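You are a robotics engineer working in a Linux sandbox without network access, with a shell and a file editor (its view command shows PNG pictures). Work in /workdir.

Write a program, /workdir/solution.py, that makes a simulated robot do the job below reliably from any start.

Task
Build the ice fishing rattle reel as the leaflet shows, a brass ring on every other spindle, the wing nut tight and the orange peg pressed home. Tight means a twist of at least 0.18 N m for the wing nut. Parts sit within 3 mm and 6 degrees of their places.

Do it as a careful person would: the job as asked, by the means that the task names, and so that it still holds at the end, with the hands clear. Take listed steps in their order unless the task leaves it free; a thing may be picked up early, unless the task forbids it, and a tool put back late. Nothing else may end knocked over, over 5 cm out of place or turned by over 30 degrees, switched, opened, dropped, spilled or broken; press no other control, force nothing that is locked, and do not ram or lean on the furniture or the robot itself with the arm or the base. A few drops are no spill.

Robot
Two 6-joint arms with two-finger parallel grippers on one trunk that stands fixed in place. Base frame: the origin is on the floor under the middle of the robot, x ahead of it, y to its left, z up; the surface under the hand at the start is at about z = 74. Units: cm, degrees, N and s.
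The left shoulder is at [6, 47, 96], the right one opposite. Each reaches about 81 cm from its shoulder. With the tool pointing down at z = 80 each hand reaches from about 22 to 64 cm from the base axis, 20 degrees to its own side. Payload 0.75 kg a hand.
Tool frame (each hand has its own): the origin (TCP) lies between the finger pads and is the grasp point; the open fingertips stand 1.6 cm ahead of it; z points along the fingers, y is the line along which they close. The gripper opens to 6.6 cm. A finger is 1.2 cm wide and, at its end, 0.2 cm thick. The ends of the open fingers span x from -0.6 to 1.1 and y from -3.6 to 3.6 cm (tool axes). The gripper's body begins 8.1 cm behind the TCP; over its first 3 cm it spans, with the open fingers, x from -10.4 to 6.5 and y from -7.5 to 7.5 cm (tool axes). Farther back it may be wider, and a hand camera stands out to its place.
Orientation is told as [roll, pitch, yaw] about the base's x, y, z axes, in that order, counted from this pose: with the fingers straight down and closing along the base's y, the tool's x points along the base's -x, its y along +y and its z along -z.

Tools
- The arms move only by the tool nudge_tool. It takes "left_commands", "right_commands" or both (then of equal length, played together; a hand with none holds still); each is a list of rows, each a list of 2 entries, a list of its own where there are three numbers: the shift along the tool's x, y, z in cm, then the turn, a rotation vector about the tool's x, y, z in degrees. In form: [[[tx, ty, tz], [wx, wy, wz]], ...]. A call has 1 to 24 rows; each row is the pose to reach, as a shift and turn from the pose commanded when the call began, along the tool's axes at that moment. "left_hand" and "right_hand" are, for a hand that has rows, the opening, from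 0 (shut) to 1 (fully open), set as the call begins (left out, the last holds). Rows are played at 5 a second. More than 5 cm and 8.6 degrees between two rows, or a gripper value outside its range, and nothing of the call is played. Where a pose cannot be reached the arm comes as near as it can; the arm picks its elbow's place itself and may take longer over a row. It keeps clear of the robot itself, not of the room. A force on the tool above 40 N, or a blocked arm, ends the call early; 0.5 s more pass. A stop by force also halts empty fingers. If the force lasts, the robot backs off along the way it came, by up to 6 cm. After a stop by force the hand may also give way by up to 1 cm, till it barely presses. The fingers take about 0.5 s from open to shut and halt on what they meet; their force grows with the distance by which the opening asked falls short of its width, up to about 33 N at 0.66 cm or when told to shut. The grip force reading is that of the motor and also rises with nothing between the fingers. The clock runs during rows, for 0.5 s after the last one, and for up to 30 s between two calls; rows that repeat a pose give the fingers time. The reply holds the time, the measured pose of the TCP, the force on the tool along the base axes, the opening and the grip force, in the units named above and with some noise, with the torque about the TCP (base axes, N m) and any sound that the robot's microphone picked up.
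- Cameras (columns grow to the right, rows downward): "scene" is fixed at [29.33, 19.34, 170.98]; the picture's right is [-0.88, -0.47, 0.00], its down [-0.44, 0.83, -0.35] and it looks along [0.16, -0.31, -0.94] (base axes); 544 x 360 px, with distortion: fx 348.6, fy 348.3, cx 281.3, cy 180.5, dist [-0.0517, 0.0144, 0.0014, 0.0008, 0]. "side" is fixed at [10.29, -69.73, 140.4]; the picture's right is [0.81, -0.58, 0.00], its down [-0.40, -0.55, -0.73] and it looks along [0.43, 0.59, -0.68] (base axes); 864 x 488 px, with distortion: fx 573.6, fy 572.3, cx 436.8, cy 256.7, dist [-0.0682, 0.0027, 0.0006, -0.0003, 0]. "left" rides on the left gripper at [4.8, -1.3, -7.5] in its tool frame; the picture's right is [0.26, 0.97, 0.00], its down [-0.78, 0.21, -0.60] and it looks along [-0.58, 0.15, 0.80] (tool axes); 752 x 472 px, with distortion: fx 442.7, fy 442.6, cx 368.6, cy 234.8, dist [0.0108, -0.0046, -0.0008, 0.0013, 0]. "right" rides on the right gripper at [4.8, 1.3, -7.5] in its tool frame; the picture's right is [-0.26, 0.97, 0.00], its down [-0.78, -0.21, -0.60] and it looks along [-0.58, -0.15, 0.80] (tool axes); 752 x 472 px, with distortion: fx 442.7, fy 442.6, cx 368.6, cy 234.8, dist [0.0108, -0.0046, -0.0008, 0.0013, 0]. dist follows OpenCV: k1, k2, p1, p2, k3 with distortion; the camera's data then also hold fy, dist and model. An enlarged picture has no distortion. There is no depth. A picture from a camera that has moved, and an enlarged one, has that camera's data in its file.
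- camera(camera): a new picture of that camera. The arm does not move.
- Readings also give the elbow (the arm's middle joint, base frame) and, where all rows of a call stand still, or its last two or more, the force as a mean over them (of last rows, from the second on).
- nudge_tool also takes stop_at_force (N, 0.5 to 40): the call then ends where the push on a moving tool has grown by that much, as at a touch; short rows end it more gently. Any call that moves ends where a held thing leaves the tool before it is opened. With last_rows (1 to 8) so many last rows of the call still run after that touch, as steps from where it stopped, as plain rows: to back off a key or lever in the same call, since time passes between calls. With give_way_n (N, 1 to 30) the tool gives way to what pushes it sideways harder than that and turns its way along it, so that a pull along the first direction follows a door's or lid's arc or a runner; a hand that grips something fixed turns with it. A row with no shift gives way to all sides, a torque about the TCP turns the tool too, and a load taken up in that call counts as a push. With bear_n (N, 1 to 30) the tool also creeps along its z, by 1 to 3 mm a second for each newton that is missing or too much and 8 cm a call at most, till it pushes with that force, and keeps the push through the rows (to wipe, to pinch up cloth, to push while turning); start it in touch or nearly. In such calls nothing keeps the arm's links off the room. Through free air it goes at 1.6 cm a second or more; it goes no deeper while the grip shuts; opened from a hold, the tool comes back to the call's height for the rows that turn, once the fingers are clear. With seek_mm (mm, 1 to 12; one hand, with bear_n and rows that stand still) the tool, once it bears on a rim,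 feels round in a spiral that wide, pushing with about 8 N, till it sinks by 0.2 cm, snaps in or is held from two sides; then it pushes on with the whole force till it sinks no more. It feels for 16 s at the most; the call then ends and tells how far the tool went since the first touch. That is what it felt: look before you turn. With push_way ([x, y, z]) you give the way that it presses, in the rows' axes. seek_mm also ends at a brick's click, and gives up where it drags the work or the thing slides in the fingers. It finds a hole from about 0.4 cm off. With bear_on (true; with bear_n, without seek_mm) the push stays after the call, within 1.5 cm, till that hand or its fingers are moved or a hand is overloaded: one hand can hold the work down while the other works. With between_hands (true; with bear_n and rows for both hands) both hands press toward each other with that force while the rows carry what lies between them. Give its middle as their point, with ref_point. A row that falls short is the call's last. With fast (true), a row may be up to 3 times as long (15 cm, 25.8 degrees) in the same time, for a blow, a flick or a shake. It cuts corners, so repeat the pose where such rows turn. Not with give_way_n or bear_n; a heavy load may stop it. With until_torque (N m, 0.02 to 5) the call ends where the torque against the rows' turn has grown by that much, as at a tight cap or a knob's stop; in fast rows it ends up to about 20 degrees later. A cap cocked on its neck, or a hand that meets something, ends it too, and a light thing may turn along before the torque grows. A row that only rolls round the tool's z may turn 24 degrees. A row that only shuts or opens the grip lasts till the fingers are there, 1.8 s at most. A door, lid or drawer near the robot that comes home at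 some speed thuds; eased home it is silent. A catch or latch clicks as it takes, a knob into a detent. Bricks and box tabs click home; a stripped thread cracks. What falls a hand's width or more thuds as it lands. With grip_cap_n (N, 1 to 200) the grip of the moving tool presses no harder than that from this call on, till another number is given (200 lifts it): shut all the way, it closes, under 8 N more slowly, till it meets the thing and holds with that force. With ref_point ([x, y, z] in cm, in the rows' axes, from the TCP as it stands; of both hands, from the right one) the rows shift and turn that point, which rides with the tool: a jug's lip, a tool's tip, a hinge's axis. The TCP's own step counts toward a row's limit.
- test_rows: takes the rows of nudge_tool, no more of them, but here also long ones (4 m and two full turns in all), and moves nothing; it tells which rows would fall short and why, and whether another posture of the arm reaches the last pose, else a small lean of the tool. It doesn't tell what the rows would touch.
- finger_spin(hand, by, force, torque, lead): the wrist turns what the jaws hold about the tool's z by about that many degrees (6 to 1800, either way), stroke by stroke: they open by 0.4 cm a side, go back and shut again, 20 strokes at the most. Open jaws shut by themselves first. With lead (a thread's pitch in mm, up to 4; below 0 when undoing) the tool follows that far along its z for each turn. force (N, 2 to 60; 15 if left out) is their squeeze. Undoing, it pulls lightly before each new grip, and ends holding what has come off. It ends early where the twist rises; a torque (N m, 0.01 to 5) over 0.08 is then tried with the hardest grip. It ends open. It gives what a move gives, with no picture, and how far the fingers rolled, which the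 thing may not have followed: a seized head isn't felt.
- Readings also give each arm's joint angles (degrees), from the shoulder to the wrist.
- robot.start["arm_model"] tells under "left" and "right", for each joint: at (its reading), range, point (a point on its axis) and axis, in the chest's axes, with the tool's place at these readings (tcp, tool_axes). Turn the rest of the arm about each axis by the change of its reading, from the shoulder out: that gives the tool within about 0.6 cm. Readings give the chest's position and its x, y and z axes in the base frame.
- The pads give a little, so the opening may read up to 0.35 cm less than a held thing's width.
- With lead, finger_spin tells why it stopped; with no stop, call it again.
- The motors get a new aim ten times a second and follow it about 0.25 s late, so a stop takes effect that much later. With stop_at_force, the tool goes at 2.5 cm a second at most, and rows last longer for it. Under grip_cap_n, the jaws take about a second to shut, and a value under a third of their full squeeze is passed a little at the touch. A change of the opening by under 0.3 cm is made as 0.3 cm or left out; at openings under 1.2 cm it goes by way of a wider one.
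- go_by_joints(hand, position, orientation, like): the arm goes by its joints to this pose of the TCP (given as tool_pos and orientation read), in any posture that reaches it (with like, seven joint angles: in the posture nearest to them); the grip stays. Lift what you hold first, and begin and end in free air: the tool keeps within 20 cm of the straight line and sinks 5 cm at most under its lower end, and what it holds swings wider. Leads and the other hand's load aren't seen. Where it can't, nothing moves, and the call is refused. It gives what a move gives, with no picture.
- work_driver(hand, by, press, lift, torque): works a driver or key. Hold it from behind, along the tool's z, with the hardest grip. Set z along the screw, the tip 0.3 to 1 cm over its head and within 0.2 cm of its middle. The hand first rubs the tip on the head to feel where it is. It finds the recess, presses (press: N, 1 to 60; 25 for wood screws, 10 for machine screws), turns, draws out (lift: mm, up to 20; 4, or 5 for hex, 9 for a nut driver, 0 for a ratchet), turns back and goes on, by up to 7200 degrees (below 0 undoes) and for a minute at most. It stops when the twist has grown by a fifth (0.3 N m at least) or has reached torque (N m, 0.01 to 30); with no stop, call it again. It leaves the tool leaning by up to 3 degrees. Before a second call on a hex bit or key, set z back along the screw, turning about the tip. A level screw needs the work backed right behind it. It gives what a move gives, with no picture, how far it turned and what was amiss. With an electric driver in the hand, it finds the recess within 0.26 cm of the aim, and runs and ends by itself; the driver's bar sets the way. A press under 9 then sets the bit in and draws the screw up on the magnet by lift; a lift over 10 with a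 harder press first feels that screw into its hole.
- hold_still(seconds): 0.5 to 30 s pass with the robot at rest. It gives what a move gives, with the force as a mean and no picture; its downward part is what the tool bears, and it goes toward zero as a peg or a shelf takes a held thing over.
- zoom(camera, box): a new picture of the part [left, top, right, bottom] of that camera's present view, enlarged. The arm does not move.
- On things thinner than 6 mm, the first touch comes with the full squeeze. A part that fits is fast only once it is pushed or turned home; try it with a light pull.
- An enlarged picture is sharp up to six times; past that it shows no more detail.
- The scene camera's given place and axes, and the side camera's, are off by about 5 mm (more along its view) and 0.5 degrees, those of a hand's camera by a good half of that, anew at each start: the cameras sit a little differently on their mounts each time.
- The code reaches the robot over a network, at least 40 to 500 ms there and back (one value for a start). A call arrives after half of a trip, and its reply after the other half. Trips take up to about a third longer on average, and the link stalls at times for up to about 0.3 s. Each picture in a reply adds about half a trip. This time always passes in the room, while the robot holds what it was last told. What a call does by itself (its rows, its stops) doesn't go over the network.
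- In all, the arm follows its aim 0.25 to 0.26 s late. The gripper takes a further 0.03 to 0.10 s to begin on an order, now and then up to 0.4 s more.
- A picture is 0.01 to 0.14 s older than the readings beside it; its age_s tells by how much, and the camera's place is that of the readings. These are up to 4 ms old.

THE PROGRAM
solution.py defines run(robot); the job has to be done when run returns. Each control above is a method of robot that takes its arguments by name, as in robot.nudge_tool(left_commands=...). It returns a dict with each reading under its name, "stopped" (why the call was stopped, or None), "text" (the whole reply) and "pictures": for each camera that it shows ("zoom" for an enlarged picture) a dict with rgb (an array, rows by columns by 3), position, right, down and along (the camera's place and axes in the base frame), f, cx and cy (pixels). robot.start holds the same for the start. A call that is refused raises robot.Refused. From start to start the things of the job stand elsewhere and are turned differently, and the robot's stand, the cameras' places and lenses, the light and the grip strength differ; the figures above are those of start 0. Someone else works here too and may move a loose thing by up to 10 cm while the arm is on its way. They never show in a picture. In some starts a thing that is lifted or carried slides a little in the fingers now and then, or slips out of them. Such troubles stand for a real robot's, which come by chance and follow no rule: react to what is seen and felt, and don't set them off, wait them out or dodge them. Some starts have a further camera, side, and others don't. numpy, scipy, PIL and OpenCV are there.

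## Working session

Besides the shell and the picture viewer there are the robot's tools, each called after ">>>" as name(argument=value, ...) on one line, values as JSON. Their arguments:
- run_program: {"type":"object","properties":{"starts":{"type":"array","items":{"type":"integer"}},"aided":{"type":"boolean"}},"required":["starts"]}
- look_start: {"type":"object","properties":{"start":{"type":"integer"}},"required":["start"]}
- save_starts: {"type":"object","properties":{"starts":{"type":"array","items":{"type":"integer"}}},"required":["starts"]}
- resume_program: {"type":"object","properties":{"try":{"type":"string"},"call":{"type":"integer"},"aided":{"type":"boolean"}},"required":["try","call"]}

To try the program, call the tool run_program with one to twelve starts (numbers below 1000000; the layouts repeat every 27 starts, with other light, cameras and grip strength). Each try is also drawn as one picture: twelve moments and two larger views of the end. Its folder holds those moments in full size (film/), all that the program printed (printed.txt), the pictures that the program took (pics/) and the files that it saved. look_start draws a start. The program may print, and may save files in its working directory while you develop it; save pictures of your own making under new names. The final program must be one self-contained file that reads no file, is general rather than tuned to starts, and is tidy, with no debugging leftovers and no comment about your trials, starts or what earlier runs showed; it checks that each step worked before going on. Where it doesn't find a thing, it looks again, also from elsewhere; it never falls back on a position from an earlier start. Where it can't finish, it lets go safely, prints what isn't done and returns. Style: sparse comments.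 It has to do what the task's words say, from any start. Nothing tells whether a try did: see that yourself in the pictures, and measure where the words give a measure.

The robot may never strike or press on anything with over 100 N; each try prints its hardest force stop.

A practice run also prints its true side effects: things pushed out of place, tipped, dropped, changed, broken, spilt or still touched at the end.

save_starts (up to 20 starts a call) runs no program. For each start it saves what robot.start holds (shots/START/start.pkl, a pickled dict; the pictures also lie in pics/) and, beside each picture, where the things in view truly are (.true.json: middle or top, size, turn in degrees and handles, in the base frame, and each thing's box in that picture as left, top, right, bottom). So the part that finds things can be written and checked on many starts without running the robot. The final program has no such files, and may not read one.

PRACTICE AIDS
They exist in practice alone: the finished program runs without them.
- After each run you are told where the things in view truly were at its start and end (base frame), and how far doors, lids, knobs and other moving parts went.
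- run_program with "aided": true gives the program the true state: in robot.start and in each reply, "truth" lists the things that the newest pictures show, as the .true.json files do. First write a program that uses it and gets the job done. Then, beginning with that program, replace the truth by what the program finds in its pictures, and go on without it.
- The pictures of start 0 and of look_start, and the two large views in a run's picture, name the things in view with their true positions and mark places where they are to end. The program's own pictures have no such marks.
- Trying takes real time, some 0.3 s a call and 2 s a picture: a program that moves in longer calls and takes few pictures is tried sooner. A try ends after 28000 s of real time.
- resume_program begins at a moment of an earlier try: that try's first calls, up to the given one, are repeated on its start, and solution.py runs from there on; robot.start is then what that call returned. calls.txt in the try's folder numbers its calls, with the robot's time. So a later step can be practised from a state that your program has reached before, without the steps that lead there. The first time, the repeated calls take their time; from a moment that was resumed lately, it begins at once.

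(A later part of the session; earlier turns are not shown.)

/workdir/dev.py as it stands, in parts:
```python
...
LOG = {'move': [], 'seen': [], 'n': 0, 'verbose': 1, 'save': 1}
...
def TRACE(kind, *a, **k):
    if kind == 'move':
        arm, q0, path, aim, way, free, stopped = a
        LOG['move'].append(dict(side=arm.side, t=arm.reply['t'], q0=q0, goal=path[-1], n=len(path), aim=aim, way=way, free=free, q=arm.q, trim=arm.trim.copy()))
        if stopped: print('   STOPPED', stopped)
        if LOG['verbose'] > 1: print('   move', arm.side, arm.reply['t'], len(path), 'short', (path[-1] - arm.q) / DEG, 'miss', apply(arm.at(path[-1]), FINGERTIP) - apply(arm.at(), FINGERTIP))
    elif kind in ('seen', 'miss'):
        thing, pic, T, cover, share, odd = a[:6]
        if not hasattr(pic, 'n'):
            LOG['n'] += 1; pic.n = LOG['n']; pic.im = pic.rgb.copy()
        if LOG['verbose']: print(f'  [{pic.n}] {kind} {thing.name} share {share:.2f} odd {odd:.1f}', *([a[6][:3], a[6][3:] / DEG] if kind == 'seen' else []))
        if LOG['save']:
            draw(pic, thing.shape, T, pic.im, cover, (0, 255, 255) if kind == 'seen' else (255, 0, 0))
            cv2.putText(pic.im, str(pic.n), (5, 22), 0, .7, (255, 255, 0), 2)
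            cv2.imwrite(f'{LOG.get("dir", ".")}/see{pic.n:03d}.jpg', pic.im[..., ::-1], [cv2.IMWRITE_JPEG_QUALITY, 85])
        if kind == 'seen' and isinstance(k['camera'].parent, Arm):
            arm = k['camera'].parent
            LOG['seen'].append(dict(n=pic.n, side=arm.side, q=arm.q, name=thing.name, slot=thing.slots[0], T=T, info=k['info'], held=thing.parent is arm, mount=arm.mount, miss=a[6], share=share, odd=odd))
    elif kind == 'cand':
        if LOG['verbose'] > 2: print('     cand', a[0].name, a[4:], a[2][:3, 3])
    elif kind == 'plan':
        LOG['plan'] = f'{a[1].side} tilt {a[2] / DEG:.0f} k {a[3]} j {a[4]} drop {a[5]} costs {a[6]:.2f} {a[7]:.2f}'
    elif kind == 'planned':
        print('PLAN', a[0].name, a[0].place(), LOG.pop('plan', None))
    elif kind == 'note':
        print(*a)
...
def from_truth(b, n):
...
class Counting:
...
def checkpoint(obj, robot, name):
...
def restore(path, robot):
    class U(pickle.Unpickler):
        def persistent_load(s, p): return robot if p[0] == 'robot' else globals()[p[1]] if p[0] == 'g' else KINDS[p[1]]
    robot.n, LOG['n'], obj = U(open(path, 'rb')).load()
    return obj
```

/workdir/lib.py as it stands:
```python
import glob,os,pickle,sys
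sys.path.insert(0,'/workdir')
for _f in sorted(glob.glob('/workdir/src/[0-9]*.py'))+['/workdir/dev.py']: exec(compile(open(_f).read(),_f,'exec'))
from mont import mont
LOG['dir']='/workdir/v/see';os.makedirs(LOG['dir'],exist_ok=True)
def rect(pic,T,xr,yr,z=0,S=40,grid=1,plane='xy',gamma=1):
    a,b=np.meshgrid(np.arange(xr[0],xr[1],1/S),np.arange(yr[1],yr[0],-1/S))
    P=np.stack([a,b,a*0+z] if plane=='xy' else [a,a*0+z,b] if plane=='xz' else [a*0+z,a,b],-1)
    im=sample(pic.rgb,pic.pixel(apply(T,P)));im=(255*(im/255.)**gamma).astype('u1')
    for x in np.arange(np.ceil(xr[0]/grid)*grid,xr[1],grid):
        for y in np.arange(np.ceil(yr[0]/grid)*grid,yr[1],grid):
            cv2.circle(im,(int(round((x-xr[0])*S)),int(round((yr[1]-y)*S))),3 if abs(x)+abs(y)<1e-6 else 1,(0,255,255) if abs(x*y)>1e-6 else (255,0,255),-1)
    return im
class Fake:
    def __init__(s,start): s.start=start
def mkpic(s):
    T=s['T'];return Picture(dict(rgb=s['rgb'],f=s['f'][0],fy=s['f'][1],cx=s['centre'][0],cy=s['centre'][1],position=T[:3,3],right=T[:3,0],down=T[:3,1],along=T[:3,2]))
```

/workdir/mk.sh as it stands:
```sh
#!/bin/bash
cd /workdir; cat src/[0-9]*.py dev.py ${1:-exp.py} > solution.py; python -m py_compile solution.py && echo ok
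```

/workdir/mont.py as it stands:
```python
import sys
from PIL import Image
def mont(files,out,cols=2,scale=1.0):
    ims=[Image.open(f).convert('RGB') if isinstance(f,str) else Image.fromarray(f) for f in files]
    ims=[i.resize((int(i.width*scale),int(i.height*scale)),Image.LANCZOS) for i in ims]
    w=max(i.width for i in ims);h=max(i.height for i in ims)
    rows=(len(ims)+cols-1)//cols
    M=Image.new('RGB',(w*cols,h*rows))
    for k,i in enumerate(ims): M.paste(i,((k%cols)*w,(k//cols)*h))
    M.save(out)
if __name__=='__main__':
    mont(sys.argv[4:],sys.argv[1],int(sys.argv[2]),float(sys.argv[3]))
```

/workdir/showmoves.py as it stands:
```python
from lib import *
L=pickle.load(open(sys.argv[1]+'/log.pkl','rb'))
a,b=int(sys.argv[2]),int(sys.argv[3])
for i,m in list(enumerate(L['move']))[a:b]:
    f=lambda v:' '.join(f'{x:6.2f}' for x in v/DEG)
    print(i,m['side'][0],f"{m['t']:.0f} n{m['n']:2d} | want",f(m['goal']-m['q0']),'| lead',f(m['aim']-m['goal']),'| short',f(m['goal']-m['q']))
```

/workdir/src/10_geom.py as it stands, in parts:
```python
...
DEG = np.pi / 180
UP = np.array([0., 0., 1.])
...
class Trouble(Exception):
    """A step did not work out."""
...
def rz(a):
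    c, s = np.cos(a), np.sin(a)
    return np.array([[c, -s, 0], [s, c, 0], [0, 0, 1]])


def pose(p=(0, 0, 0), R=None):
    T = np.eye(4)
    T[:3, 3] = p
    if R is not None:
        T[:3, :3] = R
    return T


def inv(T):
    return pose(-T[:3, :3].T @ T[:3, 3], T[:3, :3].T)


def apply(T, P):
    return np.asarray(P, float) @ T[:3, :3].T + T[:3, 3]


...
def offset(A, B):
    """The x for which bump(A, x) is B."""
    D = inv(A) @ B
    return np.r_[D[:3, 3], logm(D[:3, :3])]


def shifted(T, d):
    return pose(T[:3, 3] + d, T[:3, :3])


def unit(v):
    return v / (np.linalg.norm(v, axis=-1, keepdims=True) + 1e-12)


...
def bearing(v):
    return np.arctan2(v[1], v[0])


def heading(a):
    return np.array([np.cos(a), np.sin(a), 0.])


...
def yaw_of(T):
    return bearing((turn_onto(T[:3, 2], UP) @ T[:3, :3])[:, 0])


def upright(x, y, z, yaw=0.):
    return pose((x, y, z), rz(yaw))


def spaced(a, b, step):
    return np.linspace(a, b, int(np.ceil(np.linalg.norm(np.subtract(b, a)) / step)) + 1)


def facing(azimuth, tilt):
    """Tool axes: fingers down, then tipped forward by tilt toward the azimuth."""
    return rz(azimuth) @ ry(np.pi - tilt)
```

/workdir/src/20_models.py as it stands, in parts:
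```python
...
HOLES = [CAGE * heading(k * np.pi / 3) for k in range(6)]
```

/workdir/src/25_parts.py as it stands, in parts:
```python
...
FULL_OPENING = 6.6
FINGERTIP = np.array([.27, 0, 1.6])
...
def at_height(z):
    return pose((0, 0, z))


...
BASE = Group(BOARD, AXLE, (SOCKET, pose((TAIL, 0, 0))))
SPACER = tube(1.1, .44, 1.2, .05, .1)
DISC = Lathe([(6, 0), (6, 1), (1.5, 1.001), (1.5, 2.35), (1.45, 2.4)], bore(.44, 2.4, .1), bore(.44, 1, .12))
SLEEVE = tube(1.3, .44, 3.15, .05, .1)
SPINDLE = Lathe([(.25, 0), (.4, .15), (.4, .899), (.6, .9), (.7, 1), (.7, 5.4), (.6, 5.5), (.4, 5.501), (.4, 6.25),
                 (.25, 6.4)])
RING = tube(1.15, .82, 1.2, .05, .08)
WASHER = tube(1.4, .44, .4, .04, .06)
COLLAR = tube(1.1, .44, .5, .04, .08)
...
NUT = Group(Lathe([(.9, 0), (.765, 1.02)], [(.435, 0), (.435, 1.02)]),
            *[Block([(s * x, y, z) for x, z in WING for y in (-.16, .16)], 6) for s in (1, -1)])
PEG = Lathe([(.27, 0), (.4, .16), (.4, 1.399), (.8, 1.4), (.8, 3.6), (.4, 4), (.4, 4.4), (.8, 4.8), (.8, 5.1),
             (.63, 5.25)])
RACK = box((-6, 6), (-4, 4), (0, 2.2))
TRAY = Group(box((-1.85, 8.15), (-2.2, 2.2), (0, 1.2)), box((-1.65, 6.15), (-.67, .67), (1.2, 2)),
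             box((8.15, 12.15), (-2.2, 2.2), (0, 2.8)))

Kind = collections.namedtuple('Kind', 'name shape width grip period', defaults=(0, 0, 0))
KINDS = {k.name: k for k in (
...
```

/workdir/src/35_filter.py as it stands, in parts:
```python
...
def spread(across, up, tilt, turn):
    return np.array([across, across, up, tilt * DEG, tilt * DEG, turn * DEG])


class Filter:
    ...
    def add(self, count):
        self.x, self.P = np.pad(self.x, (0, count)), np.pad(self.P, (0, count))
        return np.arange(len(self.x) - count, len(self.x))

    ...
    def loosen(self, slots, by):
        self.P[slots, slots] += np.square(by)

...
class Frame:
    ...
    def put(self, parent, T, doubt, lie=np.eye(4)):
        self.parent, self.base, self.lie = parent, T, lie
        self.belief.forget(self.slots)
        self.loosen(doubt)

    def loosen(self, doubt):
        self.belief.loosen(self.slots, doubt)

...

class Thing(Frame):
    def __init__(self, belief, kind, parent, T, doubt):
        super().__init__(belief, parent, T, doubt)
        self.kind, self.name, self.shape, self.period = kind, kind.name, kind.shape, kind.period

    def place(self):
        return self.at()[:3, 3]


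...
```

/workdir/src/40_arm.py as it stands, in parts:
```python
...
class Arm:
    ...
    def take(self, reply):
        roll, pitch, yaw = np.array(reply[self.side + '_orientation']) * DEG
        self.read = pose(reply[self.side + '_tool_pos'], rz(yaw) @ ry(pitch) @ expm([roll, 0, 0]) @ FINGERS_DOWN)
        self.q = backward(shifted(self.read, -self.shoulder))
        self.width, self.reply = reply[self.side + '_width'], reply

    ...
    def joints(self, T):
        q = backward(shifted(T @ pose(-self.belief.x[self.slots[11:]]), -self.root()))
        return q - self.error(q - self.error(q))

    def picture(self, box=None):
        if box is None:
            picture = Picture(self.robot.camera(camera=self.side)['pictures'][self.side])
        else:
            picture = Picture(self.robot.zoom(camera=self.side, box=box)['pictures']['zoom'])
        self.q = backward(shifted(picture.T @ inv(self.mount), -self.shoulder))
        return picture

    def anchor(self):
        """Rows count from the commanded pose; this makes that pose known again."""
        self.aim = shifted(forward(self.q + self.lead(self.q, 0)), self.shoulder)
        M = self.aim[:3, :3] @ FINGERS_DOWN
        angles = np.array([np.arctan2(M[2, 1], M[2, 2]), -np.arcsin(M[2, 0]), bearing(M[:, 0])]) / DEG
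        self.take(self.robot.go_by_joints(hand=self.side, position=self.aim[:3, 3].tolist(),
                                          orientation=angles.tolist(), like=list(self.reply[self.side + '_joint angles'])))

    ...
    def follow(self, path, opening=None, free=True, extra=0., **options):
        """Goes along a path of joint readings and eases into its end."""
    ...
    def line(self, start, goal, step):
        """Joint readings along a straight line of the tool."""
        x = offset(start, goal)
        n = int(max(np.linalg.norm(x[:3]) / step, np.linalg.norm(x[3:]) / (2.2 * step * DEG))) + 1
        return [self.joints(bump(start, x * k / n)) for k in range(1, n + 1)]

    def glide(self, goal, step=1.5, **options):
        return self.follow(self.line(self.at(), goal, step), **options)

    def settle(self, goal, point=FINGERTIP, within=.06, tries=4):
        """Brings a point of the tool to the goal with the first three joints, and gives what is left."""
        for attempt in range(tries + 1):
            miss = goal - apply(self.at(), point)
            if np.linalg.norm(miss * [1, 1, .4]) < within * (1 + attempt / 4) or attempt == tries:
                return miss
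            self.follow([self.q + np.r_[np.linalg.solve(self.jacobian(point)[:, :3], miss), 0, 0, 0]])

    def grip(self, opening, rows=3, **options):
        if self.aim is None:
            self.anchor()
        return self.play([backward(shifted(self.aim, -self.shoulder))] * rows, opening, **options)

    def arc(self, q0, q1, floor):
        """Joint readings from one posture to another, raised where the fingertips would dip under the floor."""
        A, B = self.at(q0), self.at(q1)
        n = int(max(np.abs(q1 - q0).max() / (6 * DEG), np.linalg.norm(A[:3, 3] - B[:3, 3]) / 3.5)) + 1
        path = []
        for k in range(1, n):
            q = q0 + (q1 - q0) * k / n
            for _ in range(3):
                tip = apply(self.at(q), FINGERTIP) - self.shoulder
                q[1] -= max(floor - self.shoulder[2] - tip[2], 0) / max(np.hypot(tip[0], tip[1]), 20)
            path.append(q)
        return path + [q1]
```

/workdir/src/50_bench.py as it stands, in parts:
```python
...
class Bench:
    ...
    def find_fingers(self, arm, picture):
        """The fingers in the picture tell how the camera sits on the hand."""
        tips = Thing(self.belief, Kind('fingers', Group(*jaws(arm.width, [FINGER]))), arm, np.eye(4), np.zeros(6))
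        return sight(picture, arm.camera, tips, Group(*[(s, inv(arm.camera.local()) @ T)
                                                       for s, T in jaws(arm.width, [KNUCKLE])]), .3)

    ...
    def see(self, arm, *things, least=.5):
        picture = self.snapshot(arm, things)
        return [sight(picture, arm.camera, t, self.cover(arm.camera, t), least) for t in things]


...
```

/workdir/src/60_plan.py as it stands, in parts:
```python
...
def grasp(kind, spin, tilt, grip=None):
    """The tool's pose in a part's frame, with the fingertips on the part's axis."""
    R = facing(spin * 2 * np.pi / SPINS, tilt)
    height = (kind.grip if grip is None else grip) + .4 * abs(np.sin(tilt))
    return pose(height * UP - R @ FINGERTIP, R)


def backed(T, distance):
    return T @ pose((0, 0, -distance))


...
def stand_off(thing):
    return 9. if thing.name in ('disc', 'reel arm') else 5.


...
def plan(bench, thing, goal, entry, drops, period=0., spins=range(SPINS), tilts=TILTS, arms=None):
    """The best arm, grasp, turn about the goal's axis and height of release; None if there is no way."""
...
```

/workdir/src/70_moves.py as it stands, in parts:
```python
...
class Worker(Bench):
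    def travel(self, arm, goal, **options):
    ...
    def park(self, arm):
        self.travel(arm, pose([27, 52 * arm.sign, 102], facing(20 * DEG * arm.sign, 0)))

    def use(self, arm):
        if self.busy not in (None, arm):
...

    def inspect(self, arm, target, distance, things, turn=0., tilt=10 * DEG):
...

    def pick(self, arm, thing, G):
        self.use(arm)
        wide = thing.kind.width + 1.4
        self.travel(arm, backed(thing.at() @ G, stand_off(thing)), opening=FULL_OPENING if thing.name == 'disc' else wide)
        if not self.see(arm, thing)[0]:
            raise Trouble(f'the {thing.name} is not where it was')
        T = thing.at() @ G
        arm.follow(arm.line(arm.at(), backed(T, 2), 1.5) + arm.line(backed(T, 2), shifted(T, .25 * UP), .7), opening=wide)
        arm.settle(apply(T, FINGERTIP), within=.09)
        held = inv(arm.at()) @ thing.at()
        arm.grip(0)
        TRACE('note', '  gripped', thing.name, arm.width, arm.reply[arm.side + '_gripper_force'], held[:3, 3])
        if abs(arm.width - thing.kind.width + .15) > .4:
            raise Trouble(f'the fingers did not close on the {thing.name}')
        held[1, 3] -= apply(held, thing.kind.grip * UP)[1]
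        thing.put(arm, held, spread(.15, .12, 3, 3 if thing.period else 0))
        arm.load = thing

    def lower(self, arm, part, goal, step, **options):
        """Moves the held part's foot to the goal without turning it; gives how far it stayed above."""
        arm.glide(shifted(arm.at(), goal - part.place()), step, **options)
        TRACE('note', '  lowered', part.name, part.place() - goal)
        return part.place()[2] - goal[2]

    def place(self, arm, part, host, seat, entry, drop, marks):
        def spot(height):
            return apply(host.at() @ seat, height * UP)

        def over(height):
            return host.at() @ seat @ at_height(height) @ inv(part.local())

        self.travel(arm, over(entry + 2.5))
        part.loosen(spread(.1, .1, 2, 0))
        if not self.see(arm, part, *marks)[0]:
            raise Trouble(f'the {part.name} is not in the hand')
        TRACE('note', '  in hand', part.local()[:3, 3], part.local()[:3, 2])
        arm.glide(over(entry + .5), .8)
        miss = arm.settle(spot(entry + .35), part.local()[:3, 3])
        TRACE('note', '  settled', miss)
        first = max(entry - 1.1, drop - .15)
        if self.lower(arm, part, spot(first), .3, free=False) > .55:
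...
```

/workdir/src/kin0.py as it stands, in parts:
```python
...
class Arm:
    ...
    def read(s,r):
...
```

```bash
cd /workdir
python - <<'EOF'
p='/workdir/src/40_arm.py';s=open(p).read()
a=s.index("    def settle(");b=s.index("    def grip(")
s=s[:a]+s[b:]
open(p,'w').write(s)
p='/workdir/src/25_parts.py';s=open(p).read()
a=s.index("Kind = coll")
s=s[:a]+'''# grip: how high above the part's foot the fingertips take it; period: the turn after which it looks the same
Kind = collections.namedtuple('Kind', 'name shape width grip period', defaults=(0, 0, 0))
KINDS = {k.name: k for k in (
    Kind('reel arm', BASE, .8, 6.5, 2 * np.pi), Kind('spacer', SPACER, 2.2, .1), Kind('disc', DISC, 3, 1.15, np.pi / 3),
    Kind('sleeve', SLEEVE, 2.6, 1.2), Kind('spindle', SPINDLE, 1.4, 3.5), Kind('ring', RING, 2.3, .1),
    Kind('washer', WASHER, 2.8, -.35), Kind('collar', COLLAR, 2.2, -.35), Kind('wing nut', NUT, 1.7, .15, np.pi),
    Kind('peg', PEG, 1.6, 2.8), Kind('rack', RACK, period=np.pi), Kind('tray', TRAY, period=2 * np.pi))}


'''
open(p,'w').write(s)
p='/workdir/src/60_plan.py';s=open(p).read()
s=s.replace("+ .4 * abs(np.sin(tilt))","+ .5 * abs(np.sin(tilt))")
open(p,'w').write(s)
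p='/workdir/src/70_moves.py';s=open(p).read()
a=s.index("    def pick(")
s=s[:a]+'''    def pick(self, arm, thing, G):
        self.use(arm)
        wide = thing.kind.width + 1.4
        self.travel(arm, backed(thing.at() @ G, stand_off(thing)), opening=FULL_OPENING if thing.name == 'disc' else wide)
        if not self.see(arm, thing)[0]:
            raise Trouble(f'the {thing.name} is not where it was')
        T = thing.at() @ G
        arm.follow(arm.line(arm.at(), backed(T, 2), 1.5) + arm.line(backed(T, 2), T, .5), opening=wide, free=False)
        held = inv(arm.at()) @ thing.at()
        arm.grip(0)
        TRACE('note', '  gripped', thing.name, arm.width, offset(inv(G), held)[:3])
        if abs(arm.width - thing.kind.width + .15) > .4:
            raise Trouble(f'the fingers did not close on the {thing.name}')
        held[1, 3] -= apply(held, thing.kind.grip * UP)[1]
        thing.put(arm, held, spread(.15, .12, 3, 3 if thing.period else 0))
        arm.load = thing
        arm.glide(shifted(arm.at(), 1.6 * UP), .5, free=False)

    def lower(self, arm, seat, height, step, bias=0., **options):
        """Brings the held part to a height over its seat; gives where its foot then is, from that point."""
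        goal = seat.at() @ at_height(height)
        arm.glide(shifted(goal, bias) @ inv(arm.load.local()), step, **options)
        miss = arm.load.place() - goal[:3, 3]
        TRACE('note', f'  lower {height:.2f}', miss)
        return miss

    def enter(self, arm, seat, entry, depth):
        """Starts the held part into or onto its seat; pressing down pushes outward, so it aims a little inward."""
        bias, inward = np.zeros(3), -heading(bearing(seat.place() - arm.shoulder))
        for attempt in range(3):
            miss = self.lower(arm, seat, entry + .5, .5, bias) * [1, 1, 0]
            bias -= .4 * miss
            if np.linalg.norm(miss) < .2:
                if self.lower(arm, seat, entry - depth, .3, bias + .04 * (1 + attempt) * inward, free=False)[2] < .38:
                    return True
            self.lower(arm, seat, entry + 1.6, .6, free=False)
        return False

    def place(self, arm, seat, entry, drop, marks):
        part = arm.load
        for attempt in range(3):
            view = seat.at() @ at_height(entry + 2.5) @ inv(part.local())
            if part.name == 'disc':
                view = shifted(view, 10 * unit(view[:3, 0] * [1, 1, 0]))
            self.travel(arm, view)
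            part.loosen(spread(.1, .1, 2, 1 if part.period else 0))
            found = self.see(arm, part, *marks)
            if not found[0]:
                raise Trouble(f'the {part.name} is not in the hand')
            if part.name == 'disc':
                self.lower(arm, seat, entry + 2.5, 2)
            if self.enter(arm, seat, entry, min(entry + .05, .85)):
                break
            self.jostle()
        else:
            raise Trouble(f'the {part.name} did not go on')
        if entry - drop > 1:
            if entry - drop > 2.5:
                self.lower(arm, seat, drop + 1.4, .8, free=False)
            self.lower(arm, seat, drop, .4, free=False)
        self.release(arm)
        part.put(seat.parent, seat.local(), spread(.04, .1, 1, 2 if part.period else 0))
        self.jostle()

    def jostle(self):
        """Whatever touches the reel may shift it and turn its cage."""
        self.base.loosen(spread(.15, 0, 0, 1))
        if self.cage:
            self.cage.loosen(spread(0, 0, .1, 2))

    def release(self, arm):
        arm.grip(arm.load.kind.width + .9, rows=2)
        arm.load = None


'''
open(p,'w').write(s)
p='/workdir/src/35_filter.py';s=open(p).read()
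s=s.replace('''class Thing(Frame):''','''class Seat:
    """A place on a thing."""

    def __init__(self, parent, T):
        self.parent, self.T = parent, T

    def local(self):
        return self.T

    def at(self):
        return self.parent.at() @ self.T

    def place(self):
        return self.at()[:3, 3]


class Thing(Frame):''')
open(p,'w').write(s)
EOF
cat > exp.py <<'EOF'
def run(robot):
    try: job(Counting(robot))
    except Trouble as e: print('TROUBLE',e)
    finally: pickle.dump(LOG,open('log.pkl','wb'))
def mount(b,part,host,T,entry,drops,marks,period=0.):
    t0=time.process_time()
    arm,G,turn,drop=plan(b,part,host.at()@T,entry,drops,period)
    print('  plan time',round(time.process_time()-t0,1))
    seat=Seat(host,T@pose(R=rz(turn)))
    b.use(arm)
    b.pick(arm,part,G)
    b.place(arm,seat,entry,drop,marks)
    print('  check',b.inspect(arm,seat.place(),22,[*marks,part],tilt=20*DEG),offset(seat.at(),part.at())[:3])
def job(robot):
    b=Worker(robot);L,R=b.arms;b.cage=None
    for a in b.arms: b.find_fingers(a,a.first)
    th=from_truth(b,0)
    th['nut']=[b.add('wing nut',None,upright(36,-6.8,74,6*DEG),spread(.4,.02,.1,5))]
    base=b.base=th['reel arm'][0]
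    b.park(L)
    for arm in (R,L):
        b.use(arm)
        for turn,tilt in((.8,0),(-.8,25)): b.inspect(arm,apply(base.at(),[4,0,4]),28,[base],turn,tilt*DEG)
    goal=upright(45.5,-12.5,74,70*DEG)
    arm,G,turn,drop=plan(b,base,goal,0,[0],2*np.pi,spins=[6,18])
    b.pick(arm,base,G)
    arm.glide(shifted(arm.at(),3*UP),.7)
    arm.follow(arm.arc(arm.q,arm.joints(shifted(goal,4.6*UP)@G),apply(arm.at(),FINGERTIP)[2]))
    arm.glide(goal@G,.5,free=False)
    b.release(arm);base.put(None,goal,spread(.5,.02,.1,5))
    b.inspect(arm,apply(base.at(),[4,0,4]),28,[base])
    mount(b,th['spacer'][0],base,at_height(2),11,[0,1,2,3],[base])
    disc=th['disc'][0]
    mount(b,disc,base,at_height(3.2),9.8,[.1,.6,1.2],[base],np.pi/3);b.cage=disc
    mount(b,th['sleeve'][0],base,at_height(5.6),7.4,[.1,1,2],[base,disc])
    checkpoint((b,th),robot,'a')
    for k,s in enumerate(th['spindle']):
        mount(b,s,disc,pose(HOLES[k]+.1*UP),.9,[0],[base,disc])
    checkpoint((b,th),robot,'b')
    for k,r in enumerate(th['ring']):
        mount(b,r,disc,pose(HOLES[2*k]+UP),4.6,[.3,1,2,3],[disc,th['spindle'][2*k]])
    checkpoint((b,th),robot,'c')
    d2=th['disc'][1]
    mount(b,d2,disc,at_height(5.6),4.2,[0],[base,disc],np.pi/3)
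    checkpoint((b,th),robot,'d')
    mount(b,th['washer'][0],base,at_height(11.2),1.8,[.5],[base,d2])
    mount(b,th['collar'][0],base,at_height(11.6),1.4,[.5],[base,d2])
    b.park(b.busy)
    checkpoint((b,th),robot,'e')
EOF
sed -i "s/if LOG\['verbose'\]: print(f'  \[{pic.n}\]/if LOG['verbose'] and (kind == 'miss' or share < .7 or odd > 12 or LOG['verbose'] > 1.2): print(f'  [{pic.n}]/; s/if LOG\['verbose'\] > 1: print('   move'/if LOG['verbose'] > 1.5: print('   move'/" dev.py; ./mk.sh
```

```text
ok
```

>>> run_program(starts=[0])

```text
start 0: the program crashed; ended at 30 s after 12 calls; force stops 0; side effects: none; picture: runs/018_start0/film.png
truly, at the start (base frame, cm): reel arm middle [47.4, -9.6, 80.5], turned -82.0 degrees; nylon spacer middle [42.9, 7.4, 74.6], turned 10.0 degrees; reel disc middle [46.1, 21.3, 75.2], turned -91.0 degrees; reel disc middle [61.9, 16.7, 75.2], turned 3.0 degrees; hub sleeve middle [33.1, 9.2, 75.6], turned -179.0 degrees; cage spindle middle [55.8, -26.4, 78.5], turned -95.0 degrees; cage spindle middle [60.2, -26.8, 78.5], turned -95.0 degrees; cage spindle middle [55.5, -30.4, 78.5], turned -95.0 degrees; cage spindle middle [59.8, -30.8, 78.5], turned -95.0 degrees; cage spindle middle [55.1, -34.4, 78.5], turned -95.0 degrees; cage spindle middle [59.5, -34.8, 78.5], turned -95.0 degrees; rattle ring middle [59.5, -18.3, 74.6], turned 106.0 degrees; rattle ring middle [65.8, -13.3, 74.6], turned -169.0 degrees; rattle ring middle [64.9, -23.7, 74.6], turned 8.0 degrees; drag washer middle [36.2, -14.8, 76.2], turned -91.0 degrees; steel collar middle [36.2, -19.3, 76.2], turned -91.0 degrees
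truly, at the end (base frame, cm): reel arm middle [47.4, -9.6, 80.5], turned -82.0 degrees; nylon spacer middle [42.9, 7.4, 74.6], turned 10.0 degrees; reel disc middle [46.1, 21.3, 75.2], turned -91.0 degrees; reel disc middle [61.9, 16.7, 75.2], turned 3.0 degrees; hub sleeve middle [33.1, 9.2, 75.6], turned -179.0 degrees; cage spindle middle [55.8, -26.4, 78.5], turned -95.0 degrees; cage spindle middle [60.2, -26.8, 78.5], turned -95.0 degrees; cage spindle middle [55.5, -30.4, 78.5], turned -95.0 degrees; cage spindle middle [59.8, -30.8, 78.5], turned -95.0 degrees; cage spindle middle [55.1, -34.4, 78.5], turned -95.0 degrees; cage spindle middle [59.5, -34.8, 78.5], turned -95.0 degrees; rattle ring middle [59.5, -18.3, 74.6], turned 106.0 degrees; rattle ring middle [65.8, -13.3, 74.6], turned -169.0 degrees; rattle ring middle [64.9, -23.7, 74.6], turned 8.0 degrees; drag washer middle [36.2, -14.8, 76.2], turned -91.0 degrees; steel collar middle [36.2, -19.3, 76.2], turned -91.0 degrees
  [2] seen fingers share 0.65 odd 2.8 [-0.05 -0.01  0.35] [ 0.16  0.11 -0.27]
PLAN reel arm [46.46 -3.69 74.  ] None
Traceback (most recent call last):
  File "solution.py", line 1096, in run
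    try: job(Counting(robot))
         ~~~^^^^^^^^^^^^^^^^^
  File "solution.py", line 1119, in job
    arm,G,turn,drop=plan(b,base,goal,0,[0],2*np.pi,spins=[6,18])
    ^^^^^^^^^^^^^^^
TypeError: cannot unpack non-iterable NoneType object
```

```bash
cd /workdir; sed -i 's/goal=upright(45.5,-12.5,74,70\*DEG)/goal=upright(46,-6.5,74,-88*DEG)/; s/spins=\[6,18\]/spins=[0,12,2,22,10,14]/' exp.py; sed -i 's/^    arm.glide(shifted(arm.at(),3\*UP),.7)/    arm.glide(shifted(arm.at(),3*UP),.7);base.loosen(spread(.3,.3,4,2));b.see(arm,base);print("droop",base.at()[:3,2])/' exp.py; ./mk.sh
```

```text
ok
```

>>> run_program(starts=[0])

```text
start 0: the program ran to its end; ended at 520 s after 254 calls; force stops 0; side effects: none; picture: runs/019_start0/film.png
truly, at the start (base frame, cm): reel arm middle [47.4, -9.6, 80.5], turned -82.0 degrees; nylon spacer middle [42.9, 7.4, 74.6], turned 10.0 degrees; reel disc middle [46.1, 21.3, 75.2], turned -91.0 degrees; reel disc middle [61.9, 16.7, 75.2], turned 3.0 degrees; hub sleeve middle [33.1, 9.2, 75.6], turned -179.0 degrees; cage spindle middle [55.8, -26.4, 78.5], turned -95.0 degrees; cage spindle middle [60.2, -26.8, 78.5], turned -95.0 degrees; cage spindle middle [55.5, -30.4, 78.5], turned -95.0 degrees; cage spindle middle [59.8, -30.8, 78.5], turned -95.0 degrees; cage spindle middle [55.1, -34.4, 78.5], turned -95.0 degrees; cage spindle middle [59.5, -34.8, 78.5], turned -95.0 degrees; rattle ring middle [59.5, -18.3, 74.6], turned 106.0 degrees; rattle ring middle [65.8, -13.3, 74.6], turned -169.0 degrees; rattle ring middle [64.9, -23.7, 74.6], turned 8.0 degrees; drag washer middle [36.2, -14.8, 76.2], turned -91.0 degrees; steel collar middle [36.2, -19.3, 76.2], turned -91.0 degrees
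truly, at the end (base frame, cm): reel arm middle [46.6, -12.6, 80.5], turned -89.0 degrees; nylon spacer middle [46.6, -6.8, 76.6], turned -74.0 degrees; reel disc middle [46.6, -6.8, 78.4], turned -36.0 degrees; reel disc middle [46.6, -6.8, 84.0], turned 25.0 degrees; hub sleeve middle [46.6, -6.8, 81.2], turned 178.0 degrees; cage spindle middle [50.2, -9.4, 80.5], turned -22.0 degrees; cage spindle middle [50.6, -5.0, 80.5], turned -80.0 degrees; cage spindle middle [47.0, -2.4, 80.5], turned -21.0 degrees; cage spindle middle [43.0, -4.2, 80.5], turned -81.0 degrees; cage spindle middle [42.6, -8.6, 80.5], turned -47.0 degrees; cage spindle middle [46.1, -11.2, 80.5], turned -67.0 degrees; rattle ring middle [50.2, -9.2, 78.8], turned -155.0 degrees; rattle ring middle [46.9, -2.4, 78.8], turned 164.0 degrees; rattle ring middle [42.7, -8.7, 78.8], turned -5.0 degrees; drag washer middle [46.6, -6.8, 85.4], turned -105.0 degrees; steel collar middle [46.5, -6.8, 85.8], turned -119.0 degrees
rue] [-0.01 -0.   -0.03]
CK b 164
PLAN ring [ 59.5 -18.3  74. ] right tilt 28 k 18 j 10 drop 1 costs 0.16 0.76
  plan time 0.6
  gripped ring 2.18 [-0.    0.01  0.02]
  lower 5.10 [ 0.02 -0.06 -0.19]
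  lower 3.75 [ 0.02 -0.03  0.09]
  lower 2.40 [ 0.05 -0.01  0.  ]
  lower 1.00 [ 0.   -0.03  0.07]
  [40] miss spindle share 0.00 odd 0.0
  [40] seen ring share 0.74 odd 14.9 [ 0.11  0.07 -0.28] [-0.99  1.18 -0.74]
  check [True, False, True] [ 0.04  0.04 -0.27]
PLAN ring [ 65.8 -13.3  74. ] right tilt 35 k 13 j 2 drop 3 costs 1.25 1.80
  plan time 0.3
  gripped ring 2.13 [ 0.12 -0.07 -0.11]
  [42] miss spindle share 0.00 odd 0.0
  lower 5.10 [-0.02  0.24  0.22]
  lower 6.20 [-0.19  0.07 -0.24]
  lower 5.10 [-0.1  -0.09 -0.07]
  lower 3.75 [0.14 0.07 0.64]
  lower 6.20 [-0.09  0.02 -0.17]
  lower 5.10 [ 0.02 -0.08  0.01]
  lower 3.75 [-0.04 -0.02 -0.07]
  lower 3.00 [0.01 0.03 0.02]
  [43] seen disc share 0.61 odd 7.1 [ 0.31 -0.25 -0.  ] [-0.01  0.02 -1.08]
  check [True, True, True] [ 0.06 -0.04  0.02]
PLAN ring [ 64.9 -23.7  74. ] right tilt 28 k 1 j 3 drop 1 costs 0.10 0.61
  plan time 0.5
  gripped ring 2.13 [-0.12  0.01 -0.07]
  lower 5.10 [-0.03  0.02  0.07]
  lower 3.75 [-0.06 -0.07 -0.04]
  lower 2.40 [ 0.01 -0.01  0.  ]
  lower 1.00 [ 0.   -0.07 -0.  ]
  check [True, True, True] [ 0.01 -0.02  0.  ]
CK c 211
PLAN disc [61.9 16.7 74. ] left tilt 35 k 20 j 0 drop 0 costs 0.76 0.06
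  plan time 0.2
  gripped disc 2.91 [-0.09  0.06 -0.13]
  [48] miss reel arm share 0.00 odd 0.0
  [48] miss disc share 0.00 odd 0.0
  lower 6.70 [-0.14 -0.02 -0.07]
  lower 4.70 [-0.09 -0.08 -0.1 ]
  lower 3.35 [-0.07 -0.04 -0.1 ]
  lower 1.40 [-0.1  -0.   -0.08]
  lower 0.00 [-0.02 -0.11  0.08]
  check [True, True, True] [-0.02 -0.01  0.03]
CK d 227
PLAN washer [ 36.2 -14.8  76. ] right tilt 10 k 10 j 9 drop 0.5 costs 0.73 1.01
  plan time 1.4
  gripped washer 2.69 [-0.09 -0.02  0.02]
  [51] seen reel arm share 0.67 odd 0.4 [ 0.02  0.02 -0.  ] [-0.01  0.01 -0.01]
  [51] miss disc share 0.00 odd 0.0
  lower 2.30 [ 0.05 -0.04  0.01]
  lower 0.95 [ 0.07 -0.01  0.1 ]
  lower 0.50 [ 0.05 -0.01  0.08]
  check [True, True, True] [ 0.02  0.   -0.01]
PLAN collar [ 36.2 -19.3  76. ] right tilt 10 k 13 j 11 drop 0.5 costs 0.54 1.75
  plan time 1.5
  gripped collar 2.04 [-0.03 -0.02 -0.09]
  [54] seen reel arm share 0.68 odd 1.1 [-0.02 -0.01  0.  ] [ 0.02 -0.03  0.03]
  lower 1.90 [ 0.03 -0.05 -0.01]
  lower 0.55 [-0.02  0.02  0.27]
  check [True, True, True] [ 0.01 -0.01 -0.05]
CK e 254
```

```bash
cd /workdir; sed -n 1,/CK\ b/p runs/019_start0/printed.txt
```

```text
  [2] seen fingers share 0.65 odd 2.8 [-0.05 -0.01  0.35] [ 0.16  0.11 -0.27]
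PLAN reel arm [46.32 -3.68 74.  ] left tilt 35 k 2 j 2 drop 0 costs 0.27 0.01
  gripped reel arm 0.73 [ 0.02 -0.04  0.01]
droop [ 0.04 -0.07  1.  ]
PLAN spacer [42.9  7.4 74. ] left tilt 35 k 1 j 2 drop 1 costs 0.74 0.41
  plan time 0.8
  gripped spacer 2.02 [ 0.06  0.09 -0.07]
  lower 11.50 [-0.06 -0.07  0.2 ]
  lower 10.15 [ 0.18 -0.16  0.9 ]
  lower 12.60 [ 0.   -0.02 -0.06]
  lower 11.50 [ 0.05  0.06 -0.03]
  lower 10.15 [ 0.08 -0.09  0.77]
  lower 12.60 [ 0.04 -0.09  0.11]
  lower 11.50 [-0.05 -0.06  0.08]
  lower 10.15 [-0.05  0.01  0.1 ]
  lower 2.40 [-0.07 -0.02  0.1 ]
  lower 1.00 [ 0.04 -0.06  0.18]
  check [True, True] [-0.   -0.01  0.03]
PLAN disc [46.1 21.3 74. ] left tilt 35 k 22 j 2 drop 0.1 costs 0.83 0.05
  plan time 0.4
  gripped disc 2.91 [-0.04  0.02 -0.04]
  [14] miss reel arm share 0.00 odd 0.0
  lower 12.30 [ 0.02  0.13 -0.1 ]
  lower 10.30 [ 0.07  0.05 -0.14]
  lower 8.95 [-0.1   0.    0.11]
  lower 1.50 [-0.02  0.05 -0.09]
  lower 0.10 [-0.07  0.05 -0.06]
  check [True, True] [-0.01 -0.03 -0.04]
PLAN sleeve [33.1  9.2 74. ] right tilt 20 k 16 j 9 drop 0.1 costs 0.35 0.04
  plan time 0.6
  gripped sleeve 2.49 [-0.08  0.07  0.14]
  [17] miss reel arm share 0.00 odd 0.0
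  [17] miss disc share 0.00 odd 0.0
  lower 7.90 [-0.04 -0.08 -0.03]
  lower 6.55 [0.33 0.26 0.83]
  lower 9.00 [ 0.03 -0.13 -0.09]
  lower 7.90 [ 0.02 -0.   -0.17]
  lower 6.55 [0.28 0.24 0.83]
  lower 9.00 [-0.06  0.01 -0.29]
  lower 7.90 [-0.1  -0.04 -0.05]
  lower 6.55 [0.13 0.19 0.85]
  lower 9.00 [-0.01  0.02 -0.2 ]
  lower 7.90 [0.07 0.13 0.17]
  lower 6.55 [0.   0.05 0.01]
  lower 1.50 [-0.06  0.02 -0.08]
  lower 0.10 [-0.06  0.03 -0.09]
  check [True, True, True] [ 0.01  0.01 -0.05]
CK a 89
PLAN spindle [ 55.8 -26.4  75.3] right tilt 20 k 7 j 8 drop 0 costs 0.05 0.14
  plan time 0.8
  gripped spindle 1.26 [0.01 0.14 0.17]
  lower 1.40 [-0.17  0.16 -0.02]
  lower 2.50 [0.01 0.02 0.04]
  lower 1.40 [ 0.08 -0.01 -0.05]
  lower 0.05 [-0.07 -0.06 -0.08]
  check [True, True, True] [0.   0.01 0.01]
PLAN spindle [ 60.2 -26.8  75.3] right tilt 20 k 7 j 4 drop 0 costs 0.07 0.55
  plan time 0.4
  gripped spindle 1.26 [-0.05  0.07  0.18]
  [24] seen reel arm share 0.74 odd 23.4 [0.14 0.15 0.  ] [-0.08  0.05  0.01]
  lower 1.40 [-0.03  0.17 -0.  ]
  lower 0.05 [-0.07  0.01  0.02]
  check [True, True, True] [-0.02 -0.    0.01]
PLAN spindle [ 55.5 -30.4  75.3] right tilt 20 k 7 j 8 drop 0 costs 0.06 0.70
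  plan time 0.6
  gripped spindle 1.26 [0.04 0.09 0.09]
  lower 1.40 [-0.17 -0.05 -0.2 ]
  lower 0.05 [-0.1  -0.01 -0.08]
  check [True, True, True] [-0.03  0.02  0.01]
PLAN spindle [ 59.8 -30.8  75.3] right tilt 20 k 7 j 4 drop 0 costs 0.04 0.06
  plan time 0.5
  gripped spindle 1.26 [-0.04  0.1   0.13]
  [30] miss reel arm share 0.00 odd 0.0
  lower 1.40 [-0.05  0.03  0.  ]
  lower 0.05 [-0.05 -0.03  0.04]
  check [True, True, True] [-0.03 -0.02 -0.01]
PLAN spindle [ 55.1 -34.4  75.3] right tilt 10 k 7 j 6 drop 0 costs 0.02 0.00
  plan time 0.6
  gripped spindle 1.26 [-0.1  -0.06  0.08]
  lower 1.40 [-0.03  0.01 -0.03]
  lower 0.05 [-0.03  0.04  0.03]
  check [True, True, True] [-0.01  0.01  0.04]
PLAN spindle [ 59.5 -34.8  75.3] right tilt 10 k 7 j 5 drop 0 costs 0.02 0.00
  plan time 0.6
  gripped spindle 1.26 [ 0.07  0.01 -0.05]
  lower 1.40 [-0.07  0.13  0.04]
  lower 0.05 [-0.03 -0.05 -0.08]
  check [True, True, True] [-0.01 -0.   -0.03]
CK b 164
```

View /workdir/runs/019_start0/film.png

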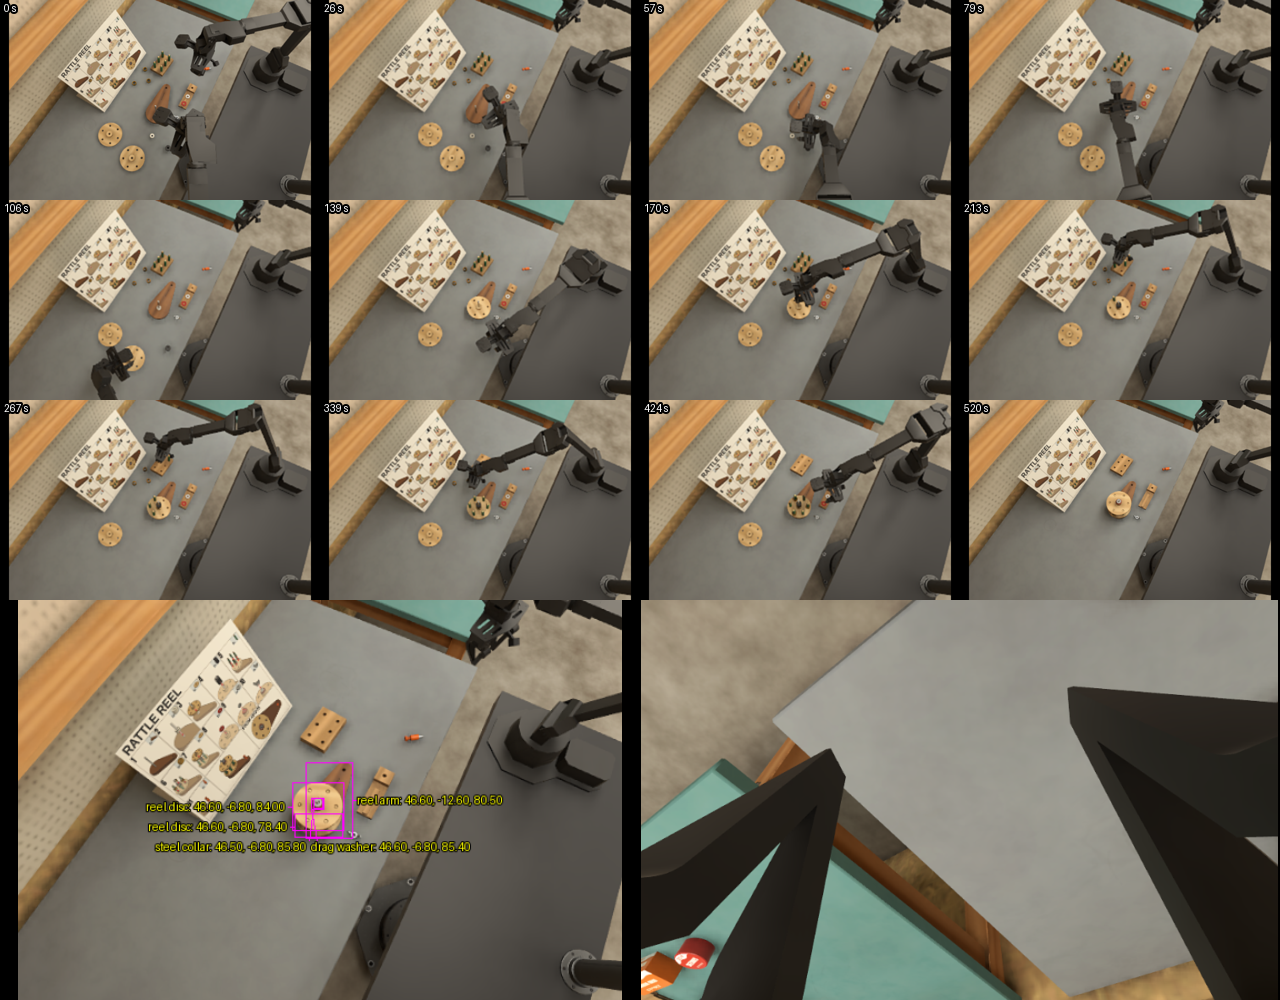

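```bash
cd /workdir; cp exp.py exp_1to9.py; python - <<'EOF'
p='/workdir/src/40_arm.py';s=open(p).read()
s=s.replace('''    def arc(self''','''    def roll(self, angle, step, opening=None, wait=0, **options):
        """Turns the last joint alone, after some rows of rest for the fingers."""
        if self.aim is None:
            self.anchor()
        turns = [0.] * wait + list(spaced(0, angle, step)[1:])
        if opening is not None:
            options[self.side + '_hand'] = opening / FULL_OPENING
        options[self.side + '_commands'] = [[[0, 0, 0], [0, 0, a / DEG]] for a in turns]
        self.take(self.robot.nudge_tool(**options))
        self.aim = None if self.reply['stopped'] else self.aim @ pose(R=rz(angle))
        return self.reply['stopped']

    def arc(self''')
open(p,'w').write(s)
EOF
cat > exp.py <<'EOF'
def run(robot):
    try: job(Counting(robot))
    except Trouble as e: print('TROUBLE',e)
    finally: pickle.dump(LOG,open('log.pkl','wb'))
def job(robot):
    b,th=restore('/workdir/runs/019_start0/ck_e.pkl',robot);L,R=b.arms;base=b.base;arm=R
    nut=th['nut'][0];d2=th['disc'][1]
    LOG['verbose']=1.3
    b.use(R)
    b.inspect(R,nut.place(),20,[nut])
    G=min((shifted(grasp(nut.kind,k,0),-.2*heading(k*np.pi/12)) for k in (0,12)),key=lambda G:abs(R.joints(nut.at()@G)[5]))
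    print('G',inv(G)[:3,3],R.belief.x[R.slots])
    b.pick(R,nut,G)
    seat=Seat(base,at_height(12.1))
    q6=R.joints(seat.at()@G)[5]
    seat=Seat(base,pose(12.1*UP,rz(q6+140*DEG)))
    b.travel(R,seat.at()@at_height(3.4)@inv(nut.local()))
    print('q',R.q/DEG)
    nut.loosen(spread(.1,.1,2,2));b.see(R,nut,base,d2)
    print('in hand',nut.local()[:3,3],nut.local()[:3,2])
    checkpoint((b,th,seat),robot,'f')
    b.lower(R,seat,1.4,.5)
    b.lower(R,seat,.45,.3,free=False)
    def state(tag):
        r=R.reply;print(tag,'t',r['t'],'q6 %.1f'%(R.q[5]/DEG),'w',R.width,'tip',apply(inv(base.at()),apply(R.at(),[0,0,1.6])),'Mz',r['right_ft_torque'][2],r['stopped'] or '',[l for l in r['text'].split('\n') if 'sound' in l or 'heard' in l])
    state('down');R.picture()
    for k in range(3):
        R.roll(90*DEG,8*DEG,until_torque=.08);state('turn')
    R.picture()
    nut.put(base,inv(base.at())@nut.at(),spread(.1,.2,2,10));R.load=None
    R.roll(-180*DEG,23*DEG,opening=5.2,wait=3);state('back')
    for k in range(18):
        if k%3==0:
            b.jostle();nut.loosen(spread(.02,.15,1,10));LOG['verbose']=1;b.see(R,nut,base)
            print('  nut',nut.local()[:3,3],nut.local()[:3,2],'yaw',round(yaw_of(base.at())/DEG,1))
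            T=R.at();p=apply(base.at(),nut.local()[2,3]*UP)
            R.glide(pose(p+1.8*UP,facing(bearing(-T[:3,0]),0)),.3)
        stop=R.roll(180*DEG,9*DEG,opening=0,wait=4,until_torque=.08);state('turn')
        if stop: break
        R.roll(-180*DEG,23*DEG,opening=5.2,wait=3)
    checkpoint((b,th,seat),robot,'g')
    b.jostle();base.loosen(spread(.3,0,0,10));b.see(R,base);print('yaw',yaw_of(base.at())/DEG)
EOF
./mk.sh
```

```text
ok
```

>>> resume_program(try="019_start0", call=254)

```text
start 0: the program ran to its end; ended at 533 s after 6 calls; force stops 0; side effects: rr arm is still touched; picture: runs/020_start0/film.png
truly, at the start (base frame, cm): reel arm middle [47.4, -9.6, 80.5], turned -82.0 degrees; nylon spacer middle [42.9, 7.4, 74.6], turned 10.0 degrees; reel disc middle [46.1, 21.3, 75.2], turned -91.0 degrees; reel disc middle [61.9, 16.7, 75.2], turned 3.0 degrees; hub sleeve middle [33.1, 9.2, 75.6], turned -179.0 degrees; cage spindle middle [55.8, -26.4, 78.5], turned -95.0 degrees; cage spindle middle [60.2, -26.8, 78.5], turned -95.0 degrees; cage spindle middle [55.5, -30.4, 78.5], turned -95.0 degrees; cage spindle middle [59.8, -30.8, 78.5], turned -95.0 degrees; cage spindle middle [55.1, -34.4, 78.5], turned -95.0 degrees; cage spindle middle [59.5, -34.8, 78.5], turned -95.0 degrees; rattle ring middle [59.5, -18.3, 74.6], turned 106.0 degrees; rattle ring middle [65.8, -13.3, 74.6], turned -169.0 degrees; rattle ring middle [64.9, -23.7, 74.6], turned 8.0 degrees; drag washer middle [36.2, -14.8, 76.2], turned -91.0 degrees; steel collar middle [36.2, -19.3, 76.2], turned -91.0 degrees
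truly, at the end (base frame, cm): reel arm middle [46.6, -12.6, 80.5], turned -89.0 degrees; nylon spacer middle [46.6, -6.8, 76.6], turned -74.0 degrees; reel disc middle [46.6, -6.8, 78.4], turned -36.0 degrees; reel disc middle [46.6, -6.8, 84.0], turned 25.0 degrees; hub sleeve middle [46.6, -6.8, 81.2], turned 178.0 degrees; cage spindle middle [50.2, -9.4, 80.5], turned -22.0 degrees; cage spindle middle [50.6, -5.0, 80.5], turned -80.0 degrees; cage spindle middle [47.0, -2.4, 80.5], turned -21.0 degrees; cage spindle middle [43.0, -4.2, 80.5], turned -81.0 degrees; cage spindle middle [42.6, -8.6, 80.5], turned -47.0 degrees; cage spindle middle [46.1, -11.2, 80.5], turned -67.0 degrees; rattle ring middle [50.2, -9.2, 78.8], turned -155.0 degrees; rattle ring middle [46.9, -2.4, 78.8], turned 163.0 degrees; rattle ring middle [42.7, -8.7, 78.8], turned -5.0 degrees; drag washer middle [46.6, -6.8, 85.4], turned -105.0 degrees; steel collar middle [46.5, -6.8, 85.8], turned -119.0 degrees
  [56] seen wing nut share 0.83 odd 1.2 [-0.13  0.31  0.  ] [ 0.    0.   -3.61]
G [0.07 0.   1.75] [-0.    0.   -0.01  0.01  0.03 -0.03  0.    0.   -0.   -0.   -0.15  0.05  0.07 -0.1 ]
  [57] seen wing nut share 0.71 odd 8.5 [-0.04 -0.07  0.03] [-0.01 -0.03  0.14]
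  gripped wing nut 0.0 [-0.55 -0.62 -1.36]
TROUBLE the fingers did not close on the wing nut
```

```bash
cd /workdir; python mont.py v/m.png 2 0.8 runs/020_start0/see056.jpg runs/020_start0/see057.jpg; python showmoves.py runs/020_start0 0 10; tail -7 runs/020_start0/calls.txt
```

```text
0 r 524 n19 | want  66.41  50.37 -22.10   0.24 -38.08  -6.90 | lead   0.10  -0.44   0.20   0.26  -0.39  -0.27 | short  -0.30   0.30  -0.60  -0.24   0.57   0.10
1 r 529 n17 | want   0.03  17.11 -23.98  -0.38  17.06  47.26 | lead  -0.09  -0.49   0.11  -0.16  -0.27   0.09 | short   0.07  -0.07   0.13   0.16  -0.19  -0.10
2 r 531 n 7 | want   0.04   5.09   1.06   0.15  -6.24  -0.21 | lead   0.05  -0.51   0.16   0.23  -0.30  -0.26 | short  -0.13   1.48   0.18   0.34   0.29  -1.63
254 519.5 s nudge_tool
255 524.2 s nudge_tool
256 524.4 s zoom
257 528.8 s nudge_tool
258 528.9 s zoom
259 531.2 s nudge_tool
260 532.6 s nudge_tool
```

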